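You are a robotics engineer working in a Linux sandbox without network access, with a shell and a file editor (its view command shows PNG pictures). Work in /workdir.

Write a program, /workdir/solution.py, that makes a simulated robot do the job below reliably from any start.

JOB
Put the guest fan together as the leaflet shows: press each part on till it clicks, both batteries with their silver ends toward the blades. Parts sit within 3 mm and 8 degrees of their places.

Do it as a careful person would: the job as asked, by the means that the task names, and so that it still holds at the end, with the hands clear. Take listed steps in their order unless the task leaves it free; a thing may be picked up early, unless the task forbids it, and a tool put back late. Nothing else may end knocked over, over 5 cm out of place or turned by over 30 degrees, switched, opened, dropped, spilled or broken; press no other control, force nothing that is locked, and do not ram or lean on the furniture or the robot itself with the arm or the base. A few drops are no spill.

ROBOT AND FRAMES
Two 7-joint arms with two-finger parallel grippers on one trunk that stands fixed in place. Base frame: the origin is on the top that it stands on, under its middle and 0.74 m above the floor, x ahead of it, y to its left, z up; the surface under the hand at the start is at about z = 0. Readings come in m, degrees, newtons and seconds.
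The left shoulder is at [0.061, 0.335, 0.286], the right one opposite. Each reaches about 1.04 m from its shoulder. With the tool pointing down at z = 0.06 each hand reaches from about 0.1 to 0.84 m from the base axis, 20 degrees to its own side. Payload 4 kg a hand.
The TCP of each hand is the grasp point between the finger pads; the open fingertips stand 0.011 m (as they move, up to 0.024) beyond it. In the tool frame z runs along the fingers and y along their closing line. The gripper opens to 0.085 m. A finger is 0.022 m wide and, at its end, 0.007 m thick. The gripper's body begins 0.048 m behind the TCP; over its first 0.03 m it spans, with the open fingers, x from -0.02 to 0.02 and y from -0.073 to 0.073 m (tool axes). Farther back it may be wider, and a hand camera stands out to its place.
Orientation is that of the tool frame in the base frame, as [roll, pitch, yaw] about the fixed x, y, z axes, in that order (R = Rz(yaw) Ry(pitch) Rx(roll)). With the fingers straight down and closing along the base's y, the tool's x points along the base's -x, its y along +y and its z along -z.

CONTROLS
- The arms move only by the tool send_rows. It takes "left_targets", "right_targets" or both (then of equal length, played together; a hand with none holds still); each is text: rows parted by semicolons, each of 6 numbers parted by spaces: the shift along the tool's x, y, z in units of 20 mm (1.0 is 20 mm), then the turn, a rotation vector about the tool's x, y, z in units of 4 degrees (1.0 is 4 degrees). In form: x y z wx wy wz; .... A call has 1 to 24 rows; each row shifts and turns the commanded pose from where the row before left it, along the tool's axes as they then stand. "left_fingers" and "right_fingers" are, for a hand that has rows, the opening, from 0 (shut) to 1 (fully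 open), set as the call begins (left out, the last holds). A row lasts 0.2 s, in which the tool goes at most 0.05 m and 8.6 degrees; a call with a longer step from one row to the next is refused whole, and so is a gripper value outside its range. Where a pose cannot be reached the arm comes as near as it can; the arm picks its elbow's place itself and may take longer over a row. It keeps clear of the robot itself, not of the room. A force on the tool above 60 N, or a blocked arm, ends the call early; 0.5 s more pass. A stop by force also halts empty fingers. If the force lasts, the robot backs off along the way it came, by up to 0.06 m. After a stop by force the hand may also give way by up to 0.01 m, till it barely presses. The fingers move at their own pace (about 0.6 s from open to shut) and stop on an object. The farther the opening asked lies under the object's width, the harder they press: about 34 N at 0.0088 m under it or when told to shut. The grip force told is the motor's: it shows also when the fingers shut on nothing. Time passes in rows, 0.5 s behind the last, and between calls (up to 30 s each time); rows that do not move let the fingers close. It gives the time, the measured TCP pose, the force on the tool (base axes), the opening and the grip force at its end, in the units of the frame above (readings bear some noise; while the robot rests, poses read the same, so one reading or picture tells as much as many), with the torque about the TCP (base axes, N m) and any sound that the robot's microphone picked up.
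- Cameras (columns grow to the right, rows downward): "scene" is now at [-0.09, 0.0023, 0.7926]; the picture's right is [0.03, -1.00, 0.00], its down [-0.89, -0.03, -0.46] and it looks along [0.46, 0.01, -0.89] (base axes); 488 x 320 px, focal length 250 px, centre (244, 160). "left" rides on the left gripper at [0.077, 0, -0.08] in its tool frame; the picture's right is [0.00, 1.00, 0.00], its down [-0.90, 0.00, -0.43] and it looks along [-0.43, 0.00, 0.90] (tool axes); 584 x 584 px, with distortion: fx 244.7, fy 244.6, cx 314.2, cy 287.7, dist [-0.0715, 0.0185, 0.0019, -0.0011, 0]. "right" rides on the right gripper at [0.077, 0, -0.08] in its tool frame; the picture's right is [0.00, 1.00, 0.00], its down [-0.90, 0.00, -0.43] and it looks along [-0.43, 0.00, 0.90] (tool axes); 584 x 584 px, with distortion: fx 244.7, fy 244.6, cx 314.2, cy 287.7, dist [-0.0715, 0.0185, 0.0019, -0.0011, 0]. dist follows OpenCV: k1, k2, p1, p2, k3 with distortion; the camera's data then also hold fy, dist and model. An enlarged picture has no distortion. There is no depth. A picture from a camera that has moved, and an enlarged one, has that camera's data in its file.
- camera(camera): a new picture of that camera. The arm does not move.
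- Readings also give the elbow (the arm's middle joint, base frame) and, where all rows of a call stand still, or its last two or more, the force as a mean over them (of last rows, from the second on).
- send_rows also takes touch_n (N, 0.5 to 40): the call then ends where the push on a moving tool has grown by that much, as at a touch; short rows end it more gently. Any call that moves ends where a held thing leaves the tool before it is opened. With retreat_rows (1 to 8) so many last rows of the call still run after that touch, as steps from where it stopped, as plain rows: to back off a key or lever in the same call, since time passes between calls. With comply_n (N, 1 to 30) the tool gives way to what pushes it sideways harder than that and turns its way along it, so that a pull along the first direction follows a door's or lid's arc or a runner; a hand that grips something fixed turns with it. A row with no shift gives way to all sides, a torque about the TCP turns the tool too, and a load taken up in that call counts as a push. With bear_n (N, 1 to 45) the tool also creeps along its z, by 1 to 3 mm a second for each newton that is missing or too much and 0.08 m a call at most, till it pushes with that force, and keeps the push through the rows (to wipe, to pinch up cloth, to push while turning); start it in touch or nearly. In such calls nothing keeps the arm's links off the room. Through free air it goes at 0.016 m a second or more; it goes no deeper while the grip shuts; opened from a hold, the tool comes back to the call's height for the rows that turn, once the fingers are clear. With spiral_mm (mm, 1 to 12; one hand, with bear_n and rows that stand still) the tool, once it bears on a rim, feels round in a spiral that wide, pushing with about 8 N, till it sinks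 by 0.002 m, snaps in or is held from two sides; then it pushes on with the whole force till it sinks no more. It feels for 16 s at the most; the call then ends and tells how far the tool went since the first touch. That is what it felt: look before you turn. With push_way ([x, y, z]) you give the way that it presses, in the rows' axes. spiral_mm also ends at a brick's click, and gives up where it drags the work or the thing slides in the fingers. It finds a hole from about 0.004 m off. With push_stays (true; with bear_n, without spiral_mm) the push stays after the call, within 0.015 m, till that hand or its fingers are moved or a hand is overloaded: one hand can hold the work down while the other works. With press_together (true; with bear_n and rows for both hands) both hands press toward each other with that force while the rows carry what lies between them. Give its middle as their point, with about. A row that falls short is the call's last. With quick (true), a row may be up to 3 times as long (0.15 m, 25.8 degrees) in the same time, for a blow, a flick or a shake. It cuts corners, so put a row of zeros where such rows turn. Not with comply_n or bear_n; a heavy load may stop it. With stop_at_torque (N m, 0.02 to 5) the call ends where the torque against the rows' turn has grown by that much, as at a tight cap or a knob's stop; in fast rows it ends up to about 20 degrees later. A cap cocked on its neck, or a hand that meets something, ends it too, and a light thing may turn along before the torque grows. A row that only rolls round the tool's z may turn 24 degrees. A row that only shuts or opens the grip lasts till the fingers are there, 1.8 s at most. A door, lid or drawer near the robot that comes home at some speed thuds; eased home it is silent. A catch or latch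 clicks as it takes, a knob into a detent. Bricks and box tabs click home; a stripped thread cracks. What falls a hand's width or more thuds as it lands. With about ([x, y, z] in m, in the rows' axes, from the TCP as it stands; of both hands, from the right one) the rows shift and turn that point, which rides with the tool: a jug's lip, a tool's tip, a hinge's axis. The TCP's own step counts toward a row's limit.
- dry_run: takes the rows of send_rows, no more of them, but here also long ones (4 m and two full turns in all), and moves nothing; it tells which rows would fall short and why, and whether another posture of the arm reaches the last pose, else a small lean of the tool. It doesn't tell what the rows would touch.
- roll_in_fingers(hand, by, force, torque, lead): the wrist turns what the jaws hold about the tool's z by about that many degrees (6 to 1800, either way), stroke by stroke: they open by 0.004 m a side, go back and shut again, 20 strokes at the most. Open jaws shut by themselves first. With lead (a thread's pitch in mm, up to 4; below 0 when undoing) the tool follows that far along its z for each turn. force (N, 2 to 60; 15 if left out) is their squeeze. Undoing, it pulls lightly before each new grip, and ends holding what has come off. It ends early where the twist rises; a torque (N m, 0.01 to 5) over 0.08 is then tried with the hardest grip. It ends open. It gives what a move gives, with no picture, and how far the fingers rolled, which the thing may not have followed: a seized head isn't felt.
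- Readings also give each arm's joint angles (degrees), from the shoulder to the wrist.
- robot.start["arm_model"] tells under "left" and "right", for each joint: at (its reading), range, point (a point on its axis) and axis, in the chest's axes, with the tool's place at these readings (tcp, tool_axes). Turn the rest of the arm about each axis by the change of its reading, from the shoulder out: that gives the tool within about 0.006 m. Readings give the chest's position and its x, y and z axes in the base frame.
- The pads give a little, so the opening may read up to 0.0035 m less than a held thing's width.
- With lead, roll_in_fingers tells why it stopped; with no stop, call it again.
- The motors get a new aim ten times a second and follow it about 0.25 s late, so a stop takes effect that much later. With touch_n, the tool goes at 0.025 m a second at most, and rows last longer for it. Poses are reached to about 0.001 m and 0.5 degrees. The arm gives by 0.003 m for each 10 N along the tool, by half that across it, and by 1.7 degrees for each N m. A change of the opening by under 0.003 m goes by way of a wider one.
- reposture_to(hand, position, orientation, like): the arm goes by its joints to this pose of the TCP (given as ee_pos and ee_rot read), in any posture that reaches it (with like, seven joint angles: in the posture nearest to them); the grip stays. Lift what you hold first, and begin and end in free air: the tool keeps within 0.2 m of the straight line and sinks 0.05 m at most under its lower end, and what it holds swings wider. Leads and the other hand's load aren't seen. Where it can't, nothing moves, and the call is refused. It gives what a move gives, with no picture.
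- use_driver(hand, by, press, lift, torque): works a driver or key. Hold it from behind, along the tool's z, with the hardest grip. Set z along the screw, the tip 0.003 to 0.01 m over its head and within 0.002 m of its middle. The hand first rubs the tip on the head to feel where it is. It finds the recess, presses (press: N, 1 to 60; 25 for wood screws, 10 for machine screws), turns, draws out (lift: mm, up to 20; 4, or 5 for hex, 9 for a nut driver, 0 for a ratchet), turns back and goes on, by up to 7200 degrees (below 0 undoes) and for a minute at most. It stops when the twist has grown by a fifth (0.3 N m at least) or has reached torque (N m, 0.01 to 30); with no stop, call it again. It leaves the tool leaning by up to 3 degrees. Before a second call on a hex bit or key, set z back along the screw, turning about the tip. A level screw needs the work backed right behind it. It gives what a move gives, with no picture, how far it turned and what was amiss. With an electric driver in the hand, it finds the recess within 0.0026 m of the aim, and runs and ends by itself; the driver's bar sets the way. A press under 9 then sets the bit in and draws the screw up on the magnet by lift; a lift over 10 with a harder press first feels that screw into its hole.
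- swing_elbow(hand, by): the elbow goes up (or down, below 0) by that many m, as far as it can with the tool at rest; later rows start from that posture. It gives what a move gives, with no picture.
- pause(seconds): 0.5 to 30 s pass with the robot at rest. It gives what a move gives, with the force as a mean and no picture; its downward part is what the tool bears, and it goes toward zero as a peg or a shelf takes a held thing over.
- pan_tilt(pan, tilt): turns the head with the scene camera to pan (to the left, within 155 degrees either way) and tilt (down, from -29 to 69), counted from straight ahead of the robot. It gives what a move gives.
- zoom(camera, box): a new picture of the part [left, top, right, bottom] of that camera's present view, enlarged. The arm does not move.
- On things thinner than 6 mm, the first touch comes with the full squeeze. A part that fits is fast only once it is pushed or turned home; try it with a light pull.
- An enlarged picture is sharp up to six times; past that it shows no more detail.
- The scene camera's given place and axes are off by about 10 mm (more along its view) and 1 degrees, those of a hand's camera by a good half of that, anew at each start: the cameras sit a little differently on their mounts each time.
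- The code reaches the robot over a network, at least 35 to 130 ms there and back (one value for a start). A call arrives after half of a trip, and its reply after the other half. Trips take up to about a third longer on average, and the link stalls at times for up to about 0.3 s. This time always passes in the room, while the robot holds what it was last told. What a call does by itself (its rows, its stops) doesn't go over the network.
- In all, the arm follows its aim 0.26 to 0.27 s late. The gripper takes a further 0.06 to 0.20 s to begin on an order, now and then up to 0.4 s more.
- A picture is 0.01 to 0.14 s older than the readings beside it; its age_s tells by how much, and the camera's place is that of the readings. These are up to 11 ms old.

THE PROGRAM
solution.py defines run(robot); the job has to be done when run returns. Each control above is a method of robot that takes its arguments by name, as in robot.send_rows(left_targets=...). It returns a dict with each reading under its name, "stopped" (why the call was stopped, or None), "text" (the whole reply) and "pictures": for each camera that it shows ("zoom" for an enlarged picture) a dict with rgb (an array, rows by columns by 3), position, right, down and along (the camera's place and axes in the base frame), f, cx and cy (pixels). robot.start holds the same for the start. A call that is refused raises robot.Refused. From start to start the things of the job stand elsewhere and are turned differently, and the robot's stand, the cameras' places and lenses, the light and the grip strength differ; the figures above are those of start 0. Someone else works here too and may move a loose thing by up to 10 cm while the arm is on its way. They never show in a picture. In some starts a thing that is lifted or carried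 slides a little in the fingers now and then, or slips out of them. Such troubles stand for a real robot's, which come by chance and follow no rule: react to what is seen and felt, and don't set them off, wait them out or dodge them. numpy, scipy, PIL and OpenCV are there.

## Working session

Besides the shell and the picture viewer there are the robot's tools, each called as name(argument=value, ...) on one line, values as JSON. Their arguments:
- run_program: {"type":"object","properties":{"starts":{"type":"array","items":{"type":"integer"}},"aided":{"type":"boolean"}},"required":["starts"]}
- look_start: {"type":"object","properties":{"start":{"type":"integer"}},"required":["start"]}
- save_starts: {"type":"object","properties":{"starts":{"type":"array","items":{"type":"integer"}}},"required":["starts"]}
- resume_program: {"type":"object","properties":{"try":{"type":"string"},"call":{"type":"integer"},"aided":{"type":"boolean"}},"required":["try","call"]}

Start 0 reads:
t: 0.0
left_ee_pos: [0.4614, 0.4245, 0.2608]
left_ee_rot: [180.0, 0.0, -180.0]
left_wrist_force: [0.5, 0.3, 0.1]
left_torque: [0.0, 0.02, -0.03]
left_gripper_width: 0.0852
left_finger_force: 0.0
left_joint angles: [14.2, 18.5, 37.2, 96.4, -11.8, 69.1, -154.2]
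left_elbow: [0.1969, 0.3062, 0.6843]
right_ee_pos: [0.3756, -0.0226, 0.3276]
right_ee_rot: [180.0, 0.0, 180.0]
right_wrist_force: [0.3, 0.3, 0.1]
right_torque: [0.04, 0.02, -0.01]
right_gripper_width: 0.0849
right_finger_force: 0.0
right_joint angles: [41.0, 18.1, -4.4, 80.9, 1.4, 81.0, 134.6]
right_elbow: [0.1626, -0.2484, 0.6842]
chest position: [0.0001, -0.0, 0.2859]
chest axes: [[1.0, 0.0, 0.0], [0.0, 1.0, 0.0], [0.0, 0.0, 1.0]]
head pan, tilt: [1.9, 62.9]
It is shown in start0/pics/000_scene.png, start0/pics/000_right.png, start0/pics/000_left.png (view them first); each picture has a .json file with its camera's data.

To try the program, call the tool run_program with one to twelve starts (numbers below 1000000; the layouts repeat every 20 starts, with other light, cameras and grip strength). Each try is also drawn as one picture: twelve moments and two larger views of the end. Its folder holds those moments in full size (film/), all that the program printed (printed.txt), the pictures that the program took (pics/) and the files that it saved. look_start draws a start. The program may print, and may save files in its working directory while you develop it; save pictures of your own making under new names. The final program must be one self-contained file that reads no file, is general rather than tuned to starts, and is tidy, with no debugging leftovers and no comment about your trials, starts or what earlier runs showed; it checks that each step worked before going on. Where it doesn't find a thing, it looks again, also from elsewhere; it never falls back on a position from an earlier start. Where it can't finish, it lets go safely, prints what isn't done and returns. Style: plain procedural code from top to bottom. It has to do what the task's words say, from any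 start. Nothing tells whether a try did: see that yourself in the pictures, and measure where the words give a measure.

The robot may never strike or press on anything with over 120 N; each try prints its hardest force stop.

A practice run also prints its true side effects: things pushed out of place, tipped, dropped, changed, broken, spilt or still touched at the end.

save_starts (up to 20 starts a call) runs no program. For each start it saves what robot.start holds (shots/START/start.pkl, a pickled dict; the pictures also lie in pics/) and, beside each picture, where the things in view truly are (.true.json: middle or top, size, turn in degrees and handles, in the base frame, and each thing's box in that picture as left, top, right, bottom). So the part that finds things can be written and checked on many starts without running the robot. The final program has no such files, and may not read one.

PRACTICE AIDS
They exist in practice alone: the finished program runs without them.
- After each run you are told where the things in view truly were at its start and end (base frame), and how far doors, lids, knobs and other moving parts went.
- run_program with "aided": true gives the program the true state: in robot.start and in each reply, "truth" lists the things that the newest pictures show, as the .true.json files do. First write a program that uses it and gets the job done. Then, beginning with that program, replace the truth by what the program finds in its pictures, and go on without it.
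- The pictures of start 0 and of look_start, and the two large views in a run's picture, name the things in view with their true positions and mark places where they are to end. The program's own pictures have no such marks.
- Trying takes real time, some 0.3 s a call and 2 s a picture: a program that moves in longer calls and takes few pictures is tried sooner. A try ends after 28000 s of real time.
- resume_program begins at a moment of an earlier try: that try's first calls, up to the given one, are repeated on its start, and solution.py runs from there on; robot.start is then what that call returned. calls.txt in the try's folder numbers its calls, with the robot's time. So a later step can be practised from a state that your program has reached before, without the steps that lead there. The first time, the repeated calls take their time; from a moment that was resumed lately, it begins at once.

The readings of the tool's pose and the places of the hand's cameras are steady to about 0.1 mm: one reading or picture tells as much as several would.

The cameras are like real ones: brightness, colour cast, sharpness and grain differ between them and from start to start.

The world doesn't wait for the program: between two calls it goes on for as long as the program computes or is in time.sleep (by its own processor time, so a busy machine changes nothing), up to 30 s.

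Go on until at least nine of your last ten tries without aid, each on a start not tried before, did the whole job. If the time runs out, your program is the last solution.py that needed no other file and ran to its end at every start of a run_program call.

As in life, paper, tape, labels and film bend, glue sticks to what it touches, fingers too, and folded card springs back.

```bash
cd /workdir; ls -laR . | head -50; cat start0/pics/*.json; nproc; free -g
```

```text
.:
total 16
drwxr-xr-x  4 agent agent 4096 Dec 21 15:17 .
drwxr-xr-x 22 root  root  4096 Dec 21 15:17 ..
drwxr-xr-x  2 agent agent 4096 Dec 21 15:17 pics
drwxr-xr-x  3 agent agent 4096 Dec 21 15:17 start0

./pics:
total 8
drwxr-xr-x 2 agent agent 4096 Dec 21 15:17 .
drwxr-xr-x 4 agent agent 4096 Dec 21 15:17 ..

./start0:
total 12
drwxr-xr-x 3 agent agent 4096 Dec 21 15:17 .
drwxr-xr-x 4 agent agent 4096 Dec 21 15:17 ..
drwxr-xr-x 2 agent agent 4096 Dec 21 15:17 pics

./start0/pics:
total 1036
drwxr-xr-x 2 agent agent   4096 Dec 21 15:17 .
drwxr-xr-x 3 agent agent   4096 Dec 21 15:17 ..
-rw-r--r-- 1 agent agent    273 Jan  1  1970 000_left.json
-rw-r--r-- 1 agent agent 382750 Jan  1  1970 000_left.png
-rw-r--r-- 1 agent agent    274 Jan  1  1970 000_right.json
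-rw-r--r-- 1 agent agent 418510 Jan  1  1970 000_right.png
-rw-r--r-- 1 agent agent    196 Jan  1  1970 000_scene.json
-rw-r--r-- 1 agent agent 230885 Jan  1  1970 000_scene.png
{"position": [0.385, 0.4243, 0.3402], "right": [0.0005, 1.0, 0.0013], "down": [0.9029, -0.0011, 0.4297], "along": [0.4297, 0.0009, -0.9029], "f": 244.7, "cx": 314.2, "cy": 287.7, "fy": 244.6, "dist": [-0.0715, 0.0185, 0.0019, -0.0011, 0], "model": "radial", "age_s": 0.031}{"position": [0.2992, -0.0227, 0.4078], "right": [0.0006, 1.0, 0.0015], "down": [0.9029, -0.0011, 0.4299], "along": [0.4299, 0.0012, -0.9029], "f": 244.7, "cx": 314.2, "cy": 287.7, "fy": 244.6, "dist": [-0.0715, 0.0185, 0.0019, -0.0011, 0], "model": "radial", "age_s": 0.04}{"position": [-0.09, 0.0023, 0.7926], "right": [0.0326, -0.9995, 0.0], "down": [-0.8899, -0.0291, -0.4552], "along": [0.455, 0.0149, -0.8904], "f": 250.0, "cx": 244.0, "cy": 160.0, "age_s": 0.022}2
               total        used        free      shared  buff/cache   available
Mem:               3           0           3           0           0           3
Swap:              0           0           0
```

View /workdir/start0/pics/000_scene.png

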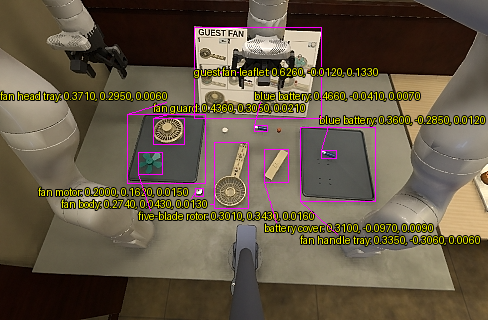

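View /workdir/start0/pics/000_right.png

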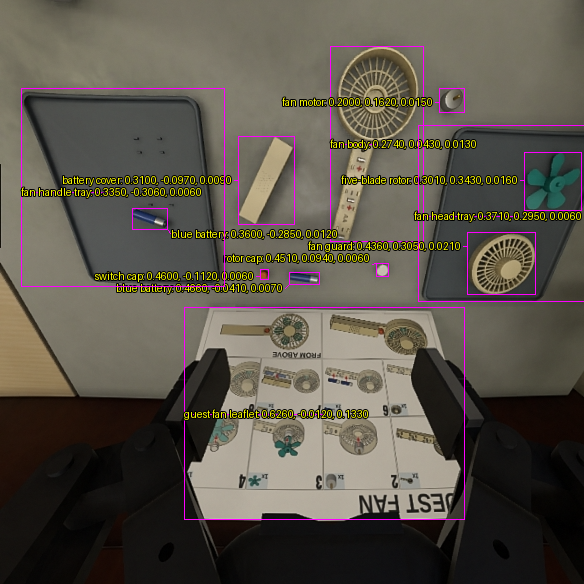

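View /workdir/start0/pics/000_left.png

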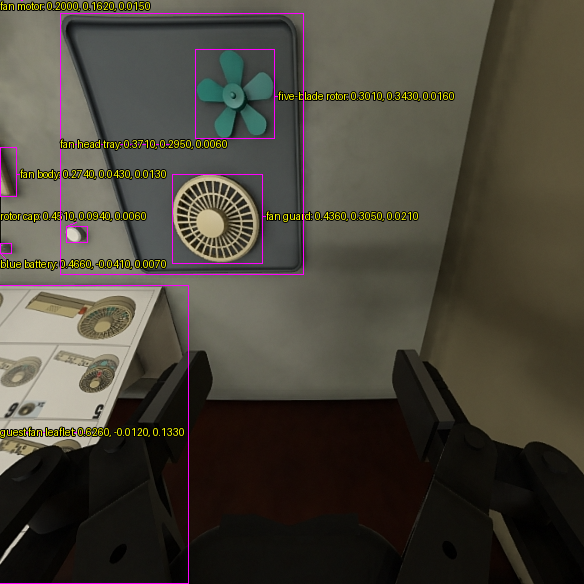

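save_starts(starts=[0,1,2,3,4,5,6,7,8,9,10,11,12,13,14,15,16,17,18,19])

```text
shots/0: start.pkl, pics/000_scene.true.json, pics/000_right.true.json, pics/000_left.true.json
shots/1: start.pkl, pics/000_scene.true.json, pics/000_right.true.json, pics/000_left.true.json
shots/2: start.pkl, pics/000_scene.true.json, pics/000_right.true.json, pics/000_left.true.json
shots/3: start.pkl, pics/000_scene.true.json, pics/000_right.true.json, pics/000_left.true.json
shots/4: start.pkl, pics/000_scene.true.json, pics/000_right.true.json, pics/000_left.true.json
shots/5: start.pkl, pics/000_scene.true.json, pics/000_right.true.json, pics/000_left.true.json
shots/6: start.pkl, pics/000_scene.true.json, pics/000_right.true.json, pics/000_left.true.json
shots/7: start.pkl, pics/000_scene.true.json, pics/000_right.true.json, pics/000_left.true.json
shots/8: start.pkl, pics/000_scene.true.json, pics/000_right.true.json, pics/000_left.true.json
shots/9: start.pkl, pics/000_scene.true.json, pics/000_right.true.json, pics/000_left.true.json
shots/10: start.pkl, pics/000_scene.true.json, pics/000_right.true.json, pics/000_left.true.json
shots/11: start.pkl, pics/000_scene.true.json, pics/000_right.true.json, pics/000_left.true.json
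shots/12: start.pkl, pics/000_scene.true.json, pics/000_right.true.json, pics/000_left.true.json
shots/13: start.pkl, pics/000_scene.true.json, pics/000_right.true.json, pics/000_left.true.json
shots/14: start.pkl, pics/000_scene.true.json, pics/000_right.true.json, pics/000_left.true.json
shots/15: start.pkl, pics/000_scene.true.json, pics/000_right.true.json, pics/000_left.true.json
shots/16: start.pkl, pics/000_scene.true.json, pics/000_right.true.json, pics/000_left.true.json
shots/17: start.pkl, pics/000_scene.true.json, pics/000_right.true.json, pics/000_left.true.json
shots/18: start.pkl, pics/000_scene.true.json, pics/000_right.true.json, pics/000_left.true.json
shots/19: start.pkl, pics/000_scene.true.json, pics/000_right.true.json, pics/000_left.true.json
```

```bash
cd /workdir; ls; ls shots/0 shots/0/pics; cat shots/0/pics/*scene*.true.json; python3 -c "
import pickle
d=pickle.load(open('shots/0/start.pkl','rb'))
for k,v in d.items():
    if k!='pictures': print(k,':',v)
"; python3 -c "import cv2,scipy,numpy,sys;print(cv2.__version__,scipy.__version__,numpy.__version__,sys.version)"; pip list 2>/dev/null
```

```text
pics
shots
start0
shots/0:
pics
start.pkl

shots/0/pics:
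000_left.json
000_left.png
000_left.true.json
000_right.json
000_right.png
000_right.true.json
000_scene.json
000_scene.png
000_scene.true.json
{"time_s": 0.0, "things": [{"name": "fan body", "centre": [0.274, 0.043, 0.013], "size": [0.249, 0.104, 0.026], "yaw": -12.0, "tilt": 0, "foot_top_z": [0.0, 0.026], "box": [214, 142, 248, 208]}, {"name": "fan motor", "centre": [0.2, 0.162, 0.015], "size": [0.024, 0.024, 0.03], "yaw": -36.0, "tilt": 0, "foot_top_z": [0.0, 0.03], "box": [195, 188, 203, 196]}, {"name": "five-blade rotor", "centre": [0.301, 0.343, 0.016], "size": [0.082, 0.085, 0.022], "yaw": -105.0, "tilt": 0, "foot_top_z": [0.005, 0.027], "box": [138, 152, 162, 174]}, {"name": "rotor cap", "centre": [0.451, 0.094, 0.006], "size": [0.021, 0.021, 0.011], "yaw": 92.0, "tilt": 0, "foot_top_z": [0.0, 0.011]}, {"name": "fan guard", "centre": [0.436, 0.305, 0.021], "size": [0.112, 0.112, 0.032], "yaw": -90.0, "tilt": 0, "foot_top_z": [0.005, 0.038], "box": [153, 118, 184, 144]}, {"name": "blue battery", "centre": [0.36, -0.285, 0.012], "size": [0.05, 0.014, 0.014], "yaw": -111.0, "tilt": 0, "foot_top_z": [0.005, 0.019], "box": [321, 150, 336, 158]}, {"name": "blue battery", "centre": [0.466, -0.041, 0.007], "size": [0.05, 0.014, 0.014], "yaw": -99.0, "tilt": 0, "foot_top_z": [0.0, 0.014], "box": [254, 125, 267, 131]}, {"name": "battery cover", "centre": [0.31, -0.097, 0.009], "size": [0.124, 0.029, 0.018], "yaw": -30.0, "tilt": 0, "foot_top_z": [0.0, 0.018], "box": [264, 149, 288, 182]}, {"name": "switch cap", "centre": [0.46, -0.112, 0.006], "size": [0.014, 0.014, 0.012], "yaw": 24.0, "tilt": 0, "foot_top_z": [0.0, 0.012]}, {"name": "fan head tray", "centre": [0.371, 0.295, 0.006], "size": [0.24, 0.28, 0.012], "yaw": -90.0, "tilt": 0, "foot_top_z": [0.0, 0.012], "box": [127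, 114, 205, 183]}, {"name": "guest fan leaflet", "centre": [0.626, -0.012, 0.133], "size": [0.42, 0.193, 0.265], "yaw": -91.0, "tilt": 0, "foot_top_z": [0.0, 0.265], "box": [194, 27, 321, 118]}, {"name": "fan handle tray", "centre": [0.335, -0.306, 0.006], "size": [0.24, 0.28, 0.012], "yaw": -92.0, "tilt": 0, "foot_top_z": [0.0, 0.012], "box": [300, 127, 375, 201]}]}stopped : None
text : t: 0.0
left_ee_pos: [0.4614, 0.4245, 0.2608]
left_ee_rot: [180.0, 0.0, -180.0]
left_wrist_force: [0.5, 0.3, 0.1]
left_torque: [0.0, 0.02, -0.03]
left_gripper_width: 0.0852
left_finger_force: 0.0
left_joint angles: [14.2, 18.5, 37.2, 96.4, -11.8, 69.1, -154.2]
left_elbow: [0.1969, 0.3062, 0.6843]
right_ee_pos: [0.3756, -0.0226, 0.3276]
right_ee_rot: [180.0, 0.0, 180.0]
right_wrist_force: [0.3, 0.3, 0.1]
right_torque: [0.04, 0.02, -0.01]
right_gripper_width: 0.0849
right_finger_force: 0.0
right_joint angles: [41.0, 18.1, -4.4, 80.9, 1.4, 81.0, 134.6]
right_elbow: [0.1626, -0.2484, 0.6842]
chest position: [0.0001, -0.0, 0.2859]
chest axes: [[1.0, 0.0, 0.0], [0.0, 1.0, 0.0], [0.0, 0.0, 1.0]]
head pan, tilt: [1.9, 62.9]
t : 0.0
left_ee_pos : [0.4614, 0.4245, 0.2608]
left_ee_rot : [180.0, 0.0, -180.0]
left_wrist_force : [0.5, 0.3, 0.1]
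left_torque : [0.0, 0.02, -0.03]
left_gripper_width : 0.0852
left_finger_force : 0.0
left_joint angles : [14.2, 18.5, 37.2, 96.4, -11.8, 69.1, -154.2]
left_elbow : [0.1969, 0.3062, 0.6843]
right_ee_pos : [0.3756, -0.0226, 0.3276]
right_ee_rot : [180.0, 0.0, 180.0]
right_wrist_force : [0.3, 0.3, 0.1]
right_torque : [0.04, 0.02, -0.01]
right_gripper_width : 0.0849
right_finger_force : 0.0
right_joint angles : [41.0, 18.1, -4.4, 80.9, 1.4, 81.0, 134.6]
right_elbow : [0.1626, -0.2484, 0.6842]
chest position : [0.0001, -0.0, 0.2859]
chest axes : [[1.0, 0.0, 0.0], [0.0, 1.0, 0.0], [0.0, 0.0, 1.0]]
head pan, tilt : [1.9, 62.9]
arm_model : {'left': {'at': [14.22, 18.49, 37.21, 96.37, -11.84, 69.13, -154.18], 'range': [[-175.0, 175.0], [-126.0, 126.0], [-175.0, 175.0], [2.0, 145.0], [-175.0, 175.0], [-117.0, 117.0], [-175.0, 175.0]], 'point': [[0.06, 0.33, -0.1283], [0.0613, 0.3352, 0.0], [0.1276, 0.325, 0.1996], [0.1945, 0.3028, 0.3979], [0.3721, 0.3818, 0.3224], [0.4613, 0.4247, 0.2846], [0.4614, 0.4246, 0.1172]], 'axis': [[0.0, 0.0, -1.0], [0.2456, 0.9694, 0.0], [0.3074, -0.0779, 0.9484], [-0.3603, 0.9129, 0.1918], [0.8412, 0.4068, -0.3563], [-0.4354, 0.9002, 0.0], [0.0, 0.0, -1.0]], 'slides': [False, False, False, False, False, False, False], 'tcp': [0.4614, 0.4245, -0.0249], 'tool_axes': [[-1.0, 0.0001, 0.0001], [0.0001, 1.0, 0.0], [0.0, 0.0, -1.0]]}, 'right': {'at': [40.96, 18.13, -4.41, 80.87, 1.38, 81.03, 134.63], 'range': [[-175.0, 175.0], [-126.0, 126.0], [-175.0, 175.0], [2.0, 145.0], [-175.0, 175.0], [-117.0, 117.0], [-175.0, 175.0]], 'point': [[0.06, -0.33, -0.1283], [0.0635, -0.3341, 0.0], [0.1171, -0.296, 0.2], [0.1621, -0.2486, 0.4001], [0.3022, -0.0975, 0.3678], [0.3756, -0.023, 0.3513], [0.3755, -0.0228, 0.1839]], 'axis': [[0.0, 0.0, 1.0], [-0.6555, 0.7552, 0.0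], [-0.235, -0.204, -0.9504], [-0.7088, 0.705, 0.0239], [-0.694, -0.703, 0.1554], [-0.7116, 0.7026, 0.0001], [-0.0002, -0.0004, 1.0]], 'slides': [False, False, False, False, False, False, False], 'tcp': [0.3755, -0.0227, 0.0418], 'tool_axes': [[-1.0, 0.0001, -0.0002], [0.0001, 1.0, 0.0004], [0.0002, 0.0004, -1.0]]}}
4.12.0 1.16.1 2.3.5 3.13.15 (main, Aug  5 2026, 12:25:43) [GCC 15.3.0]
```

```bash
cd /workdir; cat > lay.py <<'E'
import json,pickle,glob
for s in range(20):
    d=pickle.load(open(f'shots/{s}/start.pkl','rb'))
    T={}
    L=[]
    for c in ['scene','right','left']:
        for t in json.load(open(f'shots/{s}/pics/000_{c}.true.json'))['things']:
            k=(t['name'],tuple(t['centre']))
            if k not in T: T[k]=t
    print('==',s,d['left_ee_pos'],d['right_ee_pos'],d['right_ee_rot'],d['head pan, tilt'],d['chest position'])
    for k,t in T.items(): print('   ',t['name'],t['centre'],t['size'],t['yaw'],t['tilt'],t['foot_top_z'],[x for x in t if x not in('name','centre','size','yaw','tilt','foot_top_z','box')] or '')
E
python3 lay.py
python3 -c "
import cv2,numpy as np
ims=[cv2.imread(f'shots/{s}/pics/000_scene.png') for s in range(20)]
print([i.shape for i in ims])
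cv2.imwrite('m.png',np.vstack([np.hstack(ims[i*4:i*4+4]) for i in range(5)]))
"
```

```text
== 0 [0.4614, 0.4245, 0.2608] [0.3756, -0.0226, 0.3276] [180.0, 0.0, 180.0] [1.9, 62.9] [0.0001, -0.0, 0.2859]
    fan body [0.274, 0.043, 0.013] [0.249, 0.104, 0.026] -12.0 0 [0.0, 0.026] 
    fan motor [0.2, 0.162, 0.015] [0.024, 0.024, 0.03] -36.0 0 [0.0, 0.03] 
    five-blade rotor [0.301, 0.343, 0.016] [0.082, 0.085, 0.022] -105.0 0 [0.005, 0.027] 
    rotor cap [0.451, 0.094, 0.006] [0.021, 0.021, 0.011] 92.0 0 [0.0, 0.011] 
    fan guard [0.436, 0.305, 0.021] [0.112, 0.112, 0.032] -90.0 0 [0.005, 0.038] 
    blue battery [0.36, -0.285, 0.012] [0.05, 0.014, 0.014] -111.0 0 [0.005, 0.019] 
    blue battery [0.466, -0.041, 0.007] [0.05, 0.014, 0.014] -99.0 0 [0.0, 0.014] 
    battery cover [0.31, -0.097, 0.009] [0.124, 0.029, 0.018] -30.0 0 [0.0, 0.018] 
    switch cap [0.46, -0.112, 0.006] [0.014, 0.014, 0.012] 24.0 0 [0.0, 0.012] 
    fan head tray [0.371, 0.295, 0.006] [0.24, 0.28, 0.012] -90.0 0 [0.0, 0.012] 
    guest fan leaflet [0.626, -0.012, 0.133] [0.42, 0.193, 0.265] -91.0 0 [0.0, 0.265] 
    fan handle tray [0.335, -0.306, 0.006] [0.24, 0.28, 0.012] -92.0 0 [0.0, 0.012] 
== 1 [0.4704, 0.2723, 0.2662] [0.4362, -0.1456, 0.3376] [-180.0, 0.0, -180.0] [9.2, 68.8] [0.0001, 0.0001, 0.2858]
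    fan body [0.326, 0.059, 0.013] [0.249, 0.104, 0.026] -2.0 0 [0.0, 0.026] 
    fan motor [0.209, -0.11, 0.015] [0.024, 0.024, 0.03] -151.0 0 [0.0, 0.03] 
    five-blade rotor [0.284, 0.24, 0.016] [0.082, 0.085, 0.022] 116.0 0 [0.005, 0.027] 
    rotor cap [0.254, -0.045, 0.006] [0.021, 0.021, 0.011] 21.0 0 [0.0, 0.011] 
    fan guard [0.396, 0.313, 0.021] [0.112, 0.112, 0.032] -75.0 0 [0.005, 0.038] 
    blue battery [0.314, -0.155, 0.007] [0.05, 0.014, 0.014] -122.0 0 [0.0, 0.014] 
    blue battery [0.341, -0.332, 0.012] [0.05, 0.014, 0.014] -8.0 0 [0.005, 0.019] 
    battery cover [0.427, -0.345, 0.014] [0.124, 0.029, 0.018] 109.0 0 [0.005, 0.023] 
    switch cap [0.198, -0.211, 0.006] [0.014, 0.014, 0.012] 142.0 0 [0.0, 0.012] 
    fan head tray [0.336, 0.286, 0.006] [0.24, 0.28, 0.012] -75.0 0 [0.0, 0.012] 
    guest fan leaflet [0.645, -0.131, 0.133] [0.42, 0.193, 0.265] -87.0 0 [0.0, 0.265] 
    fan handle tray [0.371, -0.325, 0.006] [0.24, 0.28, 0.012] -90.0 0 [0.0, 0.012] 
== 2 [0.4406, 0.132, 0.2804] [0.4759, -0.262, 0.2555] [-180.0, 0.0, -180.0] [-13.7, 68.8] [0.0001, 0.0001, 0.2857]
    fan body [0.246, -0.062, 0.013] [0.249, 0.104, 0.026] -18.0 0 [0.0, 0.026] 
    fan motor [0.196, 0.06, 0.015] [0.024, 0.024, 0.03] 146.0 0 [0.0, 0.03] 
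    five-blade rotor [0.218, 0.322, 0.016] [0.082, 0.085, 0.022] -105.0 0 [0.005, 0.027] 
    rotor cap [0.455, 0.269, 0.006] [0.021, 0.021, 0.011] 112.0 0 [0.0, 0.011] 
    fan guard [0.342, 0.296, 0.021] [0.112, 0.112, 0.032] -90.0 0 [0.005, 0.038] 
    blue battery [0.217, -0.292, 0.012] [0.05, 0.014, 0.014] -152.0 0 [0.005, 0.019] 
    blue battery [0.213, -0.336, 0.012] [0.05, 0.014, 0.014] 7.0 0 [0.005, 0.019] 
    battery cover [0.368, -0.227, 0.014] [0.124, 0.029, 0.018] 39.0 0 [0.005, 0.023] 
    switch cap [0.307, -0.301, 0.011] [0.014, 0.014, 0.012] 65.0 0 [0.005, 0.017] 
    guest fan leaflet [0.602, -0.03, 0.133] [0.42, 0.193, 0.265] -93.0 0 [0.0, 0.265] 
    fan handle tray [0.312, -0.286, 0.006] [0.24, 0.28, 0.012] -89.0 0 [0.0, 0.012] 
    fan head tray [0.277, 0.286, 0.006] [0.24, 0.28, 0.012] -90.0 0 [0.0, 0.012] 
== 3 [0.4434, 0.1218, 0.3116] [0.4925, -0.2301, 0.3207] [-180.0, 0.1, 180.0] [-24.7, 62.7] [-0.0001, 0.0, 0.2856]
    fan body [0.401, -0.129, 0.013] [0.249, 0.104, 0.026] -114.0 0 [0.0, 0.026] 
    fan motor [0.17, 0.012, 0.015] [0.024, 0.024, 0.03] 4.0 0 [0.0, 0.03] 
    five-blade rotor [0.266, 0.195, 0.016] [0.082, 0.085, 0.022] 100.0 0 [0.005, 0.027] 
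    rotor cap [0.275, -0.031, 0.006] [0.021, 0.021, 0.011] 95.0 0 [0.0, 0.011] 
    fan guard [0.397, 0.252, 0.021] [0.112, 0.112, 0.032] -160.0 0 [0.005, 0.038] 
    blue battery [0.315, -0.509, 0.012] [0.05, 0.014, 0.014] -19.0 0 [0.005, 0.019] 
    blue battery [0.151, -0.186, 0.007] [0.05, 0.014, 0.014] 11.0 0 [0.0, 0.014] 
    battery cover [0.199, -0.336, 0.009] [0.124, 0.029, 0.018] -92.0 0 [0.0, 0.018] 
    switch cap [0.271, -0.198, 0.006] [0.014, 0.014, 0.012] -141.0 0 [0.0, 0.012] 
    guest fan leaflet [0.654, -0.138, 0.133] [0.42, 0.193, 0.265] -90.0 0 [0.0, 0.265] 
    fan head tray [0.347, 0.195, 0.006] [0.24, 0.28, 0.012] -80.0 0 [0.0, 0.012] 
    fan handle tray [0.371, -0.425, 0.006] [0.24, 0.28, 0.012] -90.0 0 [0.0, 0.012] 
== 4 [0.4355, 0.1472, 0.2691] [0.5047, -0.2018, 0.2502] [180.0, 0.0, -180.0] [4.9, 60.9] [0.0001, 0.0, 0.2859]
    fan body [0.44, -0.006, 0.013] [0.249, 0.104, 0.026] -102.0 0 [0.0, 0.026] 
    fan motor [0.261, 0.164, 0.02] [0.024, 0.024, 0.03] -45.0 0 [0.005, 0.035] 
    five-blade rotor [0.295, 0.308, 0.016] [0.082, 0.085, 0.022] -84.0 0 [0.005, 0.027] 
    rotor cap [0.184, -0.016, 0.006] [0.021, 0.021, 0.011] -57.0 0 [0.0, 0.011] 
    fan guard [0.451, 0.232, 0.021] [0.112, 0.112, 0.032] -103.0 0 [0.005, 0.038] 
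    blue battery [0.196, -0.076, 0.007] [0.05, 0.014, 0.014] -95.0 0 [0.0, 0.014] 
    blue battery [0.351, -0.374, 0.012] [0.05, 0.014, 0.014] 33.0 0 [0.005, 0.019] 
    battery cover [0.323, -0.268, 0.014] [0.124, 0.029, 0.018] 178.0 0 [0.005, 0.023] 
    switch cap [0.334, -0.22, 0.011] [0.014, 0.014, 0.012] -51.0 0 [0.005, 0.017] 
    guest fan leaflet [0.653, -0.045, 0.133] [0.42, 0.193, 0.265] -89.0 0 [0.0, 0.265] 
    fan head tray [0.366, 0.278, 0.006] [0.24, 0.28, 0.012] -84.0 0 [0.0, 0.012] 
    fan handle tray [0.346, -0.328, 0.006] [0.24, 0.28, 0.012] -87.0 0 [0.0, 0.012] 
== 5 [0.4754, 0.2632, 0.3246] [0.4358, -0.1472, 0.2845] [179.9, 0.1, -180.0] [10.6, 64.1] [0.0, 0.0001, 0.2856]
    fan body [0.196, 0.05, 0.013] [0.249, 0.104, 0.026] -90.0 0 [0.0, 0.026] 
    fan motor [0.2, 0.393, 0.02] [0.024, 0.024, 0.03] 119.0 0 [0.005, 0.035] 
    five-blade rotor [0.38, 0.182, 0.011] [0.082, 0.085, 0.022] -151.0 0 [0.0, 0.022] 
    rotor cap [0.147, 0.352, 0.006] [0.021, 0.021, 0.011] -138.0 0 [0.0, 0.011] 
    fan guard [0.303, 0.395, 0.021] [0.112, 0.112, 0.032] -163.0 0 [0.005, 0.038] 
    blue battery [0.416, 0.018, 0.007] [0.05, 0.014, 0.014] 47.0 0 [0.0, 0.014] 
    blue battery [0.348, -0.138, 0.012] [0.05, 0.014, 0.014] 50.0 0 [0.005, 0.019] 
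    battery cover [0.419, -0.215, 0.014] [0.124, 0.029, 0.018] 76.0 0 [0.005, 0.023] 
    switch cap [0.294, -0.3, 0.011] [0.014, 0.014, 0.012] -71.0 0 [0.005, 0.017] 
    fan handle tray [0.312, -0.226, 0.006] [0.24, 0.28, 0.012] -91.0 0 [0.0, 0.012] 
    guest fan leaflet [0.597, 0.061, 0.133] [0.42, 0.193, 0.265] -93.0 0 [0.0, 0.265] 
    fan head tray [0.321, 0.345, 0.006] [0.24, 0.28, 0.012] -90.0 0 [0.0, 0.012] 
== 6 [0.4774, 0.2594, 0.2783] [0.4483, -0.1021, 0.3009] [180.0, 0.1, -180.0] [0.4, 65.0] [0.0, 0.0, 0.286]
    fan body [0.377, -0.027, 0.013] [0.249, 0.104, 0.026] 89.0 0 [0.0, 0.026] 
    fan motor [0.185, -0.027, 0.015] [0.024, 0.024, 0.03] 124.0 0 [0.0, 0.03] 
    five-blade rotor [0.274, 0.251, 0.016] [0.082, 0.085, 0.022] 145.0 0 [0.005, 0.027] 
    rotor cap [0.513, 0.004, 0.006] [0.021, 0.021, 0.011] -174.0 0 [0.0, 0.011] 
    fan guard [0.422, 0.287, 0.021] [0.112, 0.112, 0.032] -89.0 0 [0.005, 0.038] 
    blue battery [0.486, -0.081, 0.007] [0.05, 0.014, 0.014] -46.0 0 [0.0, 0.014] 
    blue battery [0.297, -0.073, 0.007] [0.05, 0.014, 0.014] -90.0 0 [0.0, 0.014] 
    battery cover [0.455, -0.289, 0.014] [0.124, 0.029, 0.018] -85.0 0 [0.005, 0.023] 
    switch cap [0.202, -0.24, 0.006] [0.014, 0.014, 0.012] -44.0 0 [0.0, 0.012] 
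    guest fan leaflet [0.648, -0.096, 0.133] [0.42, 0.193, 0.265] -90.0 0 [0.0, 0.265] 
    fan head tray [0.358, 0.275, 0.006] [0.24, 0.28, 0.012] -89.0 0 [0.0, 0.012] 
    fan handle tray [0.375, -0.333, 0.006] [0.24, 0.28, 0.012] -91.0 0 [0.0, 0.012] 
== 7 [0.4292, 0.1645, 0.3012] [0.4389, -0.1377, 0.3457] [180.0, 0.0, 180.0] [-7.1, 64.6] [-0.0001, -0.0, 0.2858]
    fan body [0.304, -0.048, 0.013] [0.249, 0.104, 0.026] -91.0 0 [0.0, 0.026] 
    five-blade rotor [0.204, 0.326, 0.016] [0.082, 0.085, 0.022] -90.0 0 [0.005, 0.027] 
    rotor cap [0.232, 0.126, 0.006] [0.021, 0.021, 0.011] -21.0 0 [0.0, 0.011] 
    fan guard [0.346, 0.236, 0.021] [0.112, 0.112, 0.032] -144.0 0 [0.005, 0.038] 
    blue battery [0.403, -0.094, 0.007] [0.05, 0.014, 0.014] -47.0 0 [0.0, 0.014] 
    blue battery [0.29, -0.254, 0.012] [0.05, 0.014, 0.014] 85.0 0 [0.005, 0.019] 
    battery cover [0.375, -0.377, 0.014] [0.124, 0.029, 0.018] -31.0 0 [0.005, 0.023] 
    switch cap [0.148, -0.142, 0.006] [0.014, 0.014, 0.012] -173.0 0 [0.0, 0.012] 
    guest fan leaflet [0.542, 0.057, 0.133] [0.42, 0.193, 0.265] -91.0 0 [0.0, 0.265] 
    fan head tray [0.272, 0.289, 0.006] [0.24, 0.28, 0.012] -90.0 0 [0.0, 0.012] 
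    fan handle tray [0.321, -0.322, 0.006] [0.24, 0.28, 0.012] -94.0 0 [0.0, 0.012] 
== 8 [0.5038, 0.2037, 0.2759] [0.4315, -0.1587, 0.3072] [180.0, 0.0, -180.0] [3.8, 64.0] [0.0, -0.0, 0.2858]
    fan body [0.347, -0.019, 0.013] [0.249, 0.104, 0.026] -84.0 0 [0.0, 0.026] 
    fan motor [0.45, -0.015, 0.015] [0.024, 0.024, 0.03] -168.0 0 [0.0, 0.03] 
    five-blade rotor [0.244, 0.331, 0.016] [0.082, 0.085, 0.022] -23.0 0 [0.005, 0.027] 
    rotor cap [0.165, -0.136, 0.006] [0.021, 0.021, 0.011] -135.0 0 [0.0, 0.011] 
    fan guard [0.378, 0.287, 0.021] [0.112, 0.112, 0.032] -179.0 0 [0.005, 0.038] 
    blue battery [0.329, -0.252, 0.012] [0.05, 0.014, 0.014] 179.0 0 [0.005, 0.019] 
    blue battery [0.24, -0.12, 0.007] [0.05, 0.014, 0.014] -122.0 0 [0.0, 0.014] 
    battery cover [0.456, -0.339, 0.014] [0.124, 0.029, 0.018] 105.0 0 [0.005, 0.023] 
    switch cap [0.407, -0.345, 0.011] [0.014, 0.014, 0.012] 125.0 0 [0.005, 0.017] 
    guest fan leaflet [0.644, 0.022, 0.133] [0.42, 0.193, 0.265] -85.0 0 [0.0, 0.265] 
    fan head tray [0.33, 0.289, 0.006] [0.24, 0.28, 0.012] -95.0 0 [0.0, 0.012] 
    fan handle tray [0.34, -0.331, 0.006] [0.24, 0.28, 0.012] -77.0 0 [0.0, 0.012] 
== 9 [0.5105, 0.4624, 0.2978] [0.536, -0.0898, 0.2858] [-180.0, 0.1, -180.0] [6.4, 60.7] [0.0002, 0.0001, 0.2857]
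    fan body [0.388, 0.141, 0.013] [0.249, 0.104, 0.026] -87.0 0 [0.0, 0.026] 
    fan motor [0.246, 0.193, 0.015] [0.024, 0.024, 0.03] 83.0 0 [0.0, 0.03] 
    five-blade rotor [0.28, 0.432, 0.016] [0.082, 0.085, 0.022] -25.0 0 [0.005, 0.027] 
    rotor cap [0.298, 0.259, 0.006] [0.021, 0.021, 0.011] 172.0 0 [0.0, 0.011] 
    fan guard [0.413, 0.417, 0.021] [0.112, 0.112, 0.032] -92.0 0 [0.005, 0.038] 
    blue battery [0.253, 0.077, 0.007] [0.05, 0.014, 0.014] 144.0 0 [0.0, 0.014] 
    blue battery [0.28, -0.301, 0.012] [0.05, 0.014, 0.014] 161.0 0 [0.005, 0.019] 
    battery cover [0.232, -0.17, 0.014] [0.124, 0.029, 0.018] -91.0 0 [0.005, 0.023] 
    switch cap [0.362, -0.146, 0.011] [0.014, 0.014, 0.012] 111.0 0 [0.005, 0.017] 
    guest fan leaflet [0.634, 0.129, 0.133] [0.42, 0.193, 0.265] -88.0 0 [0.0, 0.265] 
    fan head tray [0.348, 0.409, 0.006] [0.24, 0.28, 0.012] -92.0 0 [0.0, 0.012] 
    fan handle tray [0.34, -0.186, 0.006] [0.24, 0.28, 0.012] -75.0 0 [0.0, 0.012] 
== 10 [0.465, 0.2816, 0.2909] [0.4474, -0.1051, 0.3045] [-180.0, 0.0, 180.0] [4.5, 62.6] [0.0001, -0.0002, 0.2858]
    fan body [0.293, 0.057, 0.013] [0.249, 0.104, 0.026] -165.0 0 [0.0, 0.026] 
    fan motor [0.476, 0.21, 0.015] [0.024, 0.024, 0.03] -89.0 0 [0.0, 0.03] 
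    five-blade rotor [0.291, 0.393, 0.016] [0.082, 0.085, 0.022] 117.0 0 [0.005, 0.027] 
    rotor cap [0.328, 0.228, 0.006] [0.021, 0.021, 0.011] -154.0 0 [0.0, 0.011] 
    fan guard [0.424, 0.405, 0.021] [0.112, 0.112, 0.032] -86.0 0 [0.005, 0.038] 
    blue battery [0.247, -0.078, 0.007] [0.05, 0.014, 0.014] -6.0 0 [0.0, 0.014] 
    blue battery [0.47, -0.141, 0.012] [0.05, 0.014, 0.014] -1.0 0 [0.005, 0.019] 
    battery cover [0.424, -0.257, 0.014] [0.124, 0.029, 0.018] 1.0 0 [0.005, 0.023] 
    switch cap [0.387, -0.331, 0.011] [0.014, 0.014, 0.012] 157.0 0 [0.005, 0.017] 
    fan head tray [0.36, 0.39, 0.006] [0.24, 0.28, 0.012] -86.0 0 [0.0, 0.012] 
    fan handle tray [0.371, -0.225, 0.006] [0.24, 0.28, 0.012] -90.0 0 [0.0, 0.012] 
    guest fan leaflet [0.668, 0.07, 0.133] [0.42, 0.193, 0.265] -89.0 0 [0.0, 0.265] 
== 11 [0.4839, 0.4029, 0.2833] [0.373, -0.0483, 0.3159] [-180.0, 0.0, -180.0] [5.7, 60.7] [-0.0, -0.0001, 0.2857]
    fan body [0.329, 0.083, 0.013] [0.249, 0.104, 0.026] 179.0 0 [0.0, 0.026] 
    fan motor [0.526, 0.184, 0.015] [0.024, 0.024, 0.03] -133.0 0 [0.0, 0.03] 
    five-blade rotor [0.303, 0.432, 0.016] [0.082, 0.085, 0.022] -90.0 0 [0.005, 0.027] 
    rotor cap [0.197, 0.353, 0.006] [0.021, 0.021, 0.011] 26.0 0 [0.0, 0.011] 
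    fan guard [0.449, 0.439, 0.021] [0.112, 0.112, 0.032] 56.0 0 [0.005, 0.038] 
    blue battery [0.502, -0.031, 0.007] [0.05, 0.014, 0.014] 11.0 0 [0.0, 0.014] 
    blue battery [0.285, -0.264, 0.012] [0.05, 0.014, 0.014] -58.0 0 [0.005, 0.019] 
    battery cover [0.283, -0.144, 0.014] [0.124, 0.029, 0.018] 115.0 0 [0.005, 0.023] 
    switch cap [0.19, -0.081, 0.006] [0.014, 0.014, 0.012] -43.0 0 [0.0, 0.012] 
    fan head tray [0.371, 0.395, 0.006] [0.24, 0.28, 0.012] -90.0 0 [0.0, 0.012] 
    fan handle tray [0.347, -0.188, 0.006] [0.24, 0.28, 0.012] -87.0 0 [0.0, 0.012] 
    guest fan leaflet [0.663, 0.171, 0.133] [0.42, 0.193, 0.265] -91.0 0 [0.0, 0.265] 
== 12 [0.3859, 0.2502, 0.3434] [0.4251, -0.1753, 0.2943] [180.0, 0.0, -180.0] [-5.5, 67.2] [-0.0001, -0.0001, 0.2857]
    fan body [0.196, 0.035, 0.013] [0.249, 0.104, 0.026] 5.0 0 [0.0, 0.026] 
    fan motor [0.197, 0.21, 0.02] [0.024, 0.024, 0.03] 64.0 0 [0.005, 0.035] 
    five-blade rotor [0.252, 0.293, 0.016] [0.082, 0.085, 0.022] -91.0 0 [0.005, 0.027] 
    rotor cap [0.285, 0.122, 0.006] [0.021, 0.021, 0.011] -71.0 0 [0.0, 0.011] 
    fan guard [0.38, 0.273, 0.021] [0.112, 0.112, 0.032] -16.0 0 [0.005, 0.038] 
    blue battery [0.342, -0.325, 0.012] [0.05, 0.014, 0.014] -159.0 0 [0.005, 0.019] 
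    blue battery [0.332, -0.235, 0.012] [0.05, 0.014, 0.014] 7.0 0 [0.005, 0.019] 
    battery cover [0.186, -0.328, 0.012] [0.124, 0.029, 0.018] 89.0 11 [0.0, 0.024] 
    switch cap [0.275, -0.261, 0.011] [0.014, 0.014, 0.012] -170.0 0 [0.005, 0.017] 
    guest fan leaflet [0.581, -0.087, 0.133] [0.42, 0.193, 0.265] -89.0 0 [0.0, 0.265] 
    fan handle tray [0.32, -0.318, 0.006] [0.24, 0.28, 0.012] -88.0 0 [0.0, 0.012] 
    fan head tray [0.319, 0.254, 0.006] [0.24, 0.28, 0.012] -91.0 0 [0.0, 0.012] 
== 13 [0.4645, 0.2829, 0.3424] [0.3733, -0.0458, 0.3155] [-180.0, 0.0, -180.0] [17.9, 68.8] [0.0, -0.0001, 0.2859]
    fan body [0.29, -0.011, 0.013] [0.249, 0.104, 0.026] -82.0 0 [0.0, 0.026] 
    fan motor [0.186, 0.108, 0.015] [0.024, 0.024, 0.03] 176.0 0 [0.0, 0.03] 
    five-blade rotor [0.216, 0.373, 0.016] [0.082, 0.085, 0.022] 42.0 0 [0.005, 0.027] 
    rotor cap [0.1, 0.176, 0.006] [0.021, 0.021, 0.011] -159.0 0 [0.0, 0.011] 
    fan guard [0.356, 0.343, 0.021] [0.112, 0.112, 0.032] 12.0 0 [0.005, 0.038] 
    blue battery [0.413, -0.091, 0.007] [0.05, 0.014, 0.014] -24.0 0 [0.0, 0.014] 
    blue battery [0.194, -0.291, 0.012] [0.05, 0.014, 0.014] 100.0 0 [0.005, 0.019] 
    battery cover [0.34, -0.338, 0.014] [0.124, 0.029, 0.018] 88.0 0 [0.005, 0.023] 
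    switch cap [0.192, -0.057, 0.006] [0.014, 0.014, 0.012] 179.0 0 [0.0, 0.012] 
    guest fan leaflet [0.606, 0.076, 0.133] [0.42, 0.193, 0.265] -94.0 0 [0.0, 0.265] 
    fan head tray [0.302, 0.314, 0.006] [0.24, 0.28, 0.012] -90.0 0 [0.0, 0.012] 
    fan handle tray [0.31, -0.31, 0.006] [0.24, 0.28, 0.012] -84.0 0 [0.0, 0.012] 
== 14 [0.4051, 0.218, 0.2896] [0.4394, -0.135, 0.3202] [180.0, 0.0, -179.9] [1.6, 62.2] [0.0, -0.0, 0.2857]
    fan body [0.385, -0.004, 0.013] [0.249, 0.104, 0.026] -52.0 0 [0.0, 0.026] 
    fan motor [0.365, 0.355, 0.02] [0.024, 0.024, 0.03] -70.0 0 [0.005, 0.035] 
    five-blade rotor [0.278, 0.309, 0.016] [0.082, 0.085, 0.022] -83.0 0 [0.005, 0.027] 
    rotor cap [0.221, 0.012, 0.006] [0.021, 0.021, 0.011] 65.0 0 [0.0, 0.011] 
    fan guard [0.401, 0.245, 0.021] [0.112, 0.112, 0.032] 95.0 0 [0.005, 0.038] 
    blue battery [0.228, -0.299, 0.012] [0.05, 0.014, 0.014] 17.0 0 [0.005, 0.019] 
    blue battery [0.201, -0.049, 0.007] [0.05, 0.014, 0.014] -136.0 0 [0.0, 0.014] 
    battery cover [0.369, -0.414, 0.014] [0.124, 0.029, 0.018] 124.0 0 [0.005, 0.023] 
    switch cap [0.393, -0.301, 0.011] [0.014, 0.014, 0.012] -35.0 0 [0.005, 0.017] 
    fan head tray [0.35, 0.28, 0.006] [0.24, 0.28, 0.012] -83.0 0 [0.0, 0.012] 
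    guest fan leaflet [0.652, -0.02, 0.133] [0.42, 0.193, 0.265] -94.0 0 [0.0, 0.265] 
    fan handle tray [0.331, -0.342, 0.006] [0.24, 0.28, 0.012] -111.0 0 [0.0, 0.012] 
== 15 [0.434, 0.3274, 0.2985] [0.4548, -0.0676, 0.2624] [180.0, 0.0, -180.0] [10.3, 68.8] [0.0001, -0.0001, 0.2858]
    fan body [0.251, 0.058, 0.013] [0.249, 0.104, 0.026] -80.0 0 [0.0, 0.026] 
    fan motor [0.282, 0.266, 0.02] [0.024, 0.024, 0.03] 172.0 0 [0.005, 0.035] 
    five-blade rotor [0.249, 0.373, 0.016] [0.082, 0.085, 0.022] -89.0 0 [0.005, 0.027] 
    rotor cap [0.276, 0.309, 0.011] [0.021, 0.021, 0.011] 86.0 0 [0.005, 0.016] 
    fan guard [0.392, 0.293, 0.021] [0.112, 0.112, 0.032] 26.0 0 [0.005, 0.038] 
    blue battery [0.25, -0.238, 0.012] [0.05, 0.014, 0.014] -8.0 0 [0.005, 0.019] 
    blue battery [0.137, -0.191, 0.007] [0.05, 0.014, 0.014] 77.0 0 [0.0, 0.014] 
    battery cover [0.395, -0.237, 0.014] [0.124, 0.029, 0.018] 136.0 0 [0.005, 0.023] 
    guest fan leaflet [0.615, 0.047, 0.133] [0.42, 0.193, 0.265] -91.0 0 [0.0, 0.265] 
    fan head tray [0.318, 0.337, 0.006] [0.24, 0.28, 0.012] -89.0 0 [0.0, 0.012] 
    fan handle tray [0.321, -0.225, 0.006] [0.24, 0.28, 0.012] -90.0 0 [0.0, 0.012] 
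== 16 [0.4954, 0.3843, 0.2455] [0.3717, -0.0589, 0.3372] [-180.0, 0.0, 180.0] [0.8, 61.1] [-0.0001, -0.0, 0.2857]
    fan body [0.334, 0.065, 0.013] [0.249, 0.104, 0.026] -95.0 0 [0.0, 0.026] 
    fan motor [0.214, 0.171, 0.015] [0.024, 0.024, 0.03] -100.0 0 [0.0, 0.03] 
    five-blade rotor [0.274, 0.295, 0.016] [0.082, 0.085, 0.022] 96.0 0 [0.005, 0.027] 
    rotor cap [0.435, 0.109, 0.006] [0.021, 0.021, 0.011] 178.0 0 [0.0, 0.011] 
    fan guard [0.415, 0.322, 0.021] [0.112, 0.112, 0.032] 11.0 0 [0.005, 0.038] 
    blue battery [0.504, -0.006, 0.007] [0.05, 0.014, 0.014] -47.0 0 [0.0, 0.014] 
    blue battery [0.229, -0.087, 0.007] [0.05, 0.014, 0.014] 9.0 0 [0.0, 0.014] 
    battery cover [0.403, -0.214, 0.014] [0.124, 0.029, 0.018] -87.0 0 [0.005, 0.023] 
    switch cap [0.26, -0.311, 0.011] [0.014, 0.014, 0.012] -164.0 0 [0.005, 0.017] 
    fan head tray [0.338, 0.342, 0.006] [0.24, 0.28, 0.012] -87.0 0 [0.0, 0.012] 
    fan handle tray [0.334, -0.237, 0.006] [0.24, 0.28, 0.012] -87.0 0 [0.0, 0.012] 
    guest fan leaflet [0.655, 0.07, 0.133] [0.42, 0.193, 0.265] -85.0 0 [0.0, 0.265] 
== 17 [0.4525, 0.3014, 0.303] [0.4523, -0.0834, 0.2485] [-180.0, 0.0, 180.0] [7.9, 65.2] [-0.0001, 0.0001, 0.2857]
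    fan body [0.324, 0.049, 0.013] [0.249, 0.104, 0.026] -88.0 0 [0.0, 0.026] 
    fan motor [0.121, 0.099, 0.015] [0.024, 0.024, 0.03] 146.0 0 [0.0, 0.03] 
    five-blade rotor [0.252, 0.334, 0.016] [0.082, 0.085, 0.022] -44.0 0 [0.005, 0.027] 
    rotor cap [0.178, 0.181, 0.006] [0.021, 0.021, 0.011] -60.0 0 [0.0, 0.011] 
    fan guard [0.39, 0.356, 0.021] [0.112, 0.112, 0.032] -94.0 0 [0.005, 0.038] 
    blue battery [0.421, -0.234, 0.012] [0.05, 0.014, 0.014] 54.0 0 [0.005, 0.019] 
    blue battery [0.146, -0.195, 0.007] [0.05, 0.014, 0.014] -9.0 0 [0.0, 0.014] 
    battery cover [0.126, -0.057, 0.009] [0.124, 0.029, 0.018] -145.0 0 [0.0, 0.018] 
    switch cap [0.385, -0.346, 0.011] [0.014, 0.014, 0.012] -138.0 0 [0.005, 0.017] 
    guest fan leaflet [0.59, -0.005, 0.133] [0.42, 0.193, 0.265] -91.0 0 [0.0, 0.265] 
    fan handle tray [0.329, -0.242, 0.006] [0.24, 0.28, 0.012] -90.0 0 [0.0, 0.012] 
    fan head tray [0.325, 0.35, 0.006] [0.24, 0.28, 0.012] -94.0 0 [0.0, 0.012] 
== 18 [0.4244, 0.177, 0.273] [0.4934, -0.2284, 0.315] [180.0, 0.1, -180.0] [-8.2, 67.1] [-0.0001, -0.0001, 0.2858]
    fan body [0.356, 0.031, 0.013] [0.249, 0.104, 0.026] -89.0 0 [0.0, 0.026] 
    fan motor [0.459, 0.227, 0.02] [0.024, 0.024, 0.03] 80.0 0 [0.005, 0.035] 
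    five-blade rotor [0.217, 0.09, 0.011] [0.082, 0.085, 0.022] 82.0 0 [0.0, 0.022] 
    rotor cap [0.22, 0.178, 0.006] [0.021, 0.021, 0.011] 20.0 0 [0.0, 0.011] 
    fan guard [0.439, 0.347, 0.021] [0.112, 0.112, 0.032] 9.0 0 [0.005, 0.038] 
    blue battery [0.252, -0.036, 0.007] [0.05, 0.014, 0.014] -30.0 0 [0.0, 0.014] 
    blue battery [0.433, -0.208, 0.012] [0.05, 0.014, 0.014] -99.0 0 [0.005, 0.019] 
    battery cover [0.394, -0.335, 0.014] [0.124, 0.029, 0.018] -58.0 0 [0.005, 0.023] 
    switch cap [0.275, -0.396, 0.011] [0.014, 0.014, 0.012] 91.0 0 [0.005, 0.017] 
    fan head tray [0.376, 0.298, 0.006] [0.24, 0.28, 0.012] -91.0 0 [0.0, 0.012] 
    guest fan leaflet [0.659, 0.016, 0.133] [0.42, 0.193, 0.265] -91.0 0 [0.0, 0.265] 
    fan handle tray [0.332, -0.288, 0.006] [0.24, 0.28, 0.012] -84.0 0 [0.0, 0.012] 
== 19 [0.4069, 0.2144, 0.3229] [0.4965, -0.221, 0.2605] [-180.0, 0.0, -180.0] [-5.4, 64.9] [-0.0, 0.0, 0.2858]
    fan body [0.358, -0.04, 0.013] [0.249, 0.104, 0.026] -90.0 0 [0.0, 0.026] 
    fan motor [0.355, 0.147, 0.02] [0.024, 0.024, 0.03] -14.0 0 [0.005, 0.035] 
    five-blade rotor [0.263, 0.276, 0.016] [0.082, 0.085, 0.022] 162.0 0 [0.005, 0.027] 
    rotor cap [0.231, -0.043, 0.006] [0.021, 0.021, 0.011] 11.0 0 [0.0, 0.011] 
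    fan guard [0.412, 0.251, 0.021] [0.112, 0.112, 0.032] -91.0 0 [0.005, 0.038] 
    blue battery [0.456, -0.017, 0.007] [0.05, 0.014, 0.014] 177.0 0 [0.0, 0.014] 
    blue battery [0.255, -0.117, 0.007] [0.05, 0.014, 0.014] -138.0 0 [0.0, 0.014] 
    battery cover [0.464, -0.36, 0.014] [0.124, 0.029, 0.018] 64.0 0 [0.005, 0.023] 
    switch cap [0.39, -0.317, 0.011] [0.014, 0.014, 0.012] 88.0 0 [0.005, 0.017] 
    fan handle tray [0.377, -0.322, 0.006] [0.24, 0.28, 0.012] -93.0 0 [0.0, 0.012] 
    fan head tray [0.347, 0.242, 0.006] [0.24, 0.28, 0.012] -91.0 0 [0.0, 0.012] 
    guest fan leaflet [0.637, 0.092, 0.133] [0.42, 0.193, 0.265] -90.0 0 [0.0, 0.265] 
[(320, 488, 3), (320, 488, 3), (320, 488, 3), (320, 488, 3), (320, 488, 3), (320, 488, 3), (320, 488, 3), (320, 488, 3), (320, 488, 3), (320, 488, 3), (320, 488, 3), (320, 488, 3), (320, 488, 3), (320, 488, 3), (320, 488, 3), (320, 488, 3), (320, 488, 3), (320, 488, 3), (320, 488, 3), (320, 488, 3)]
```

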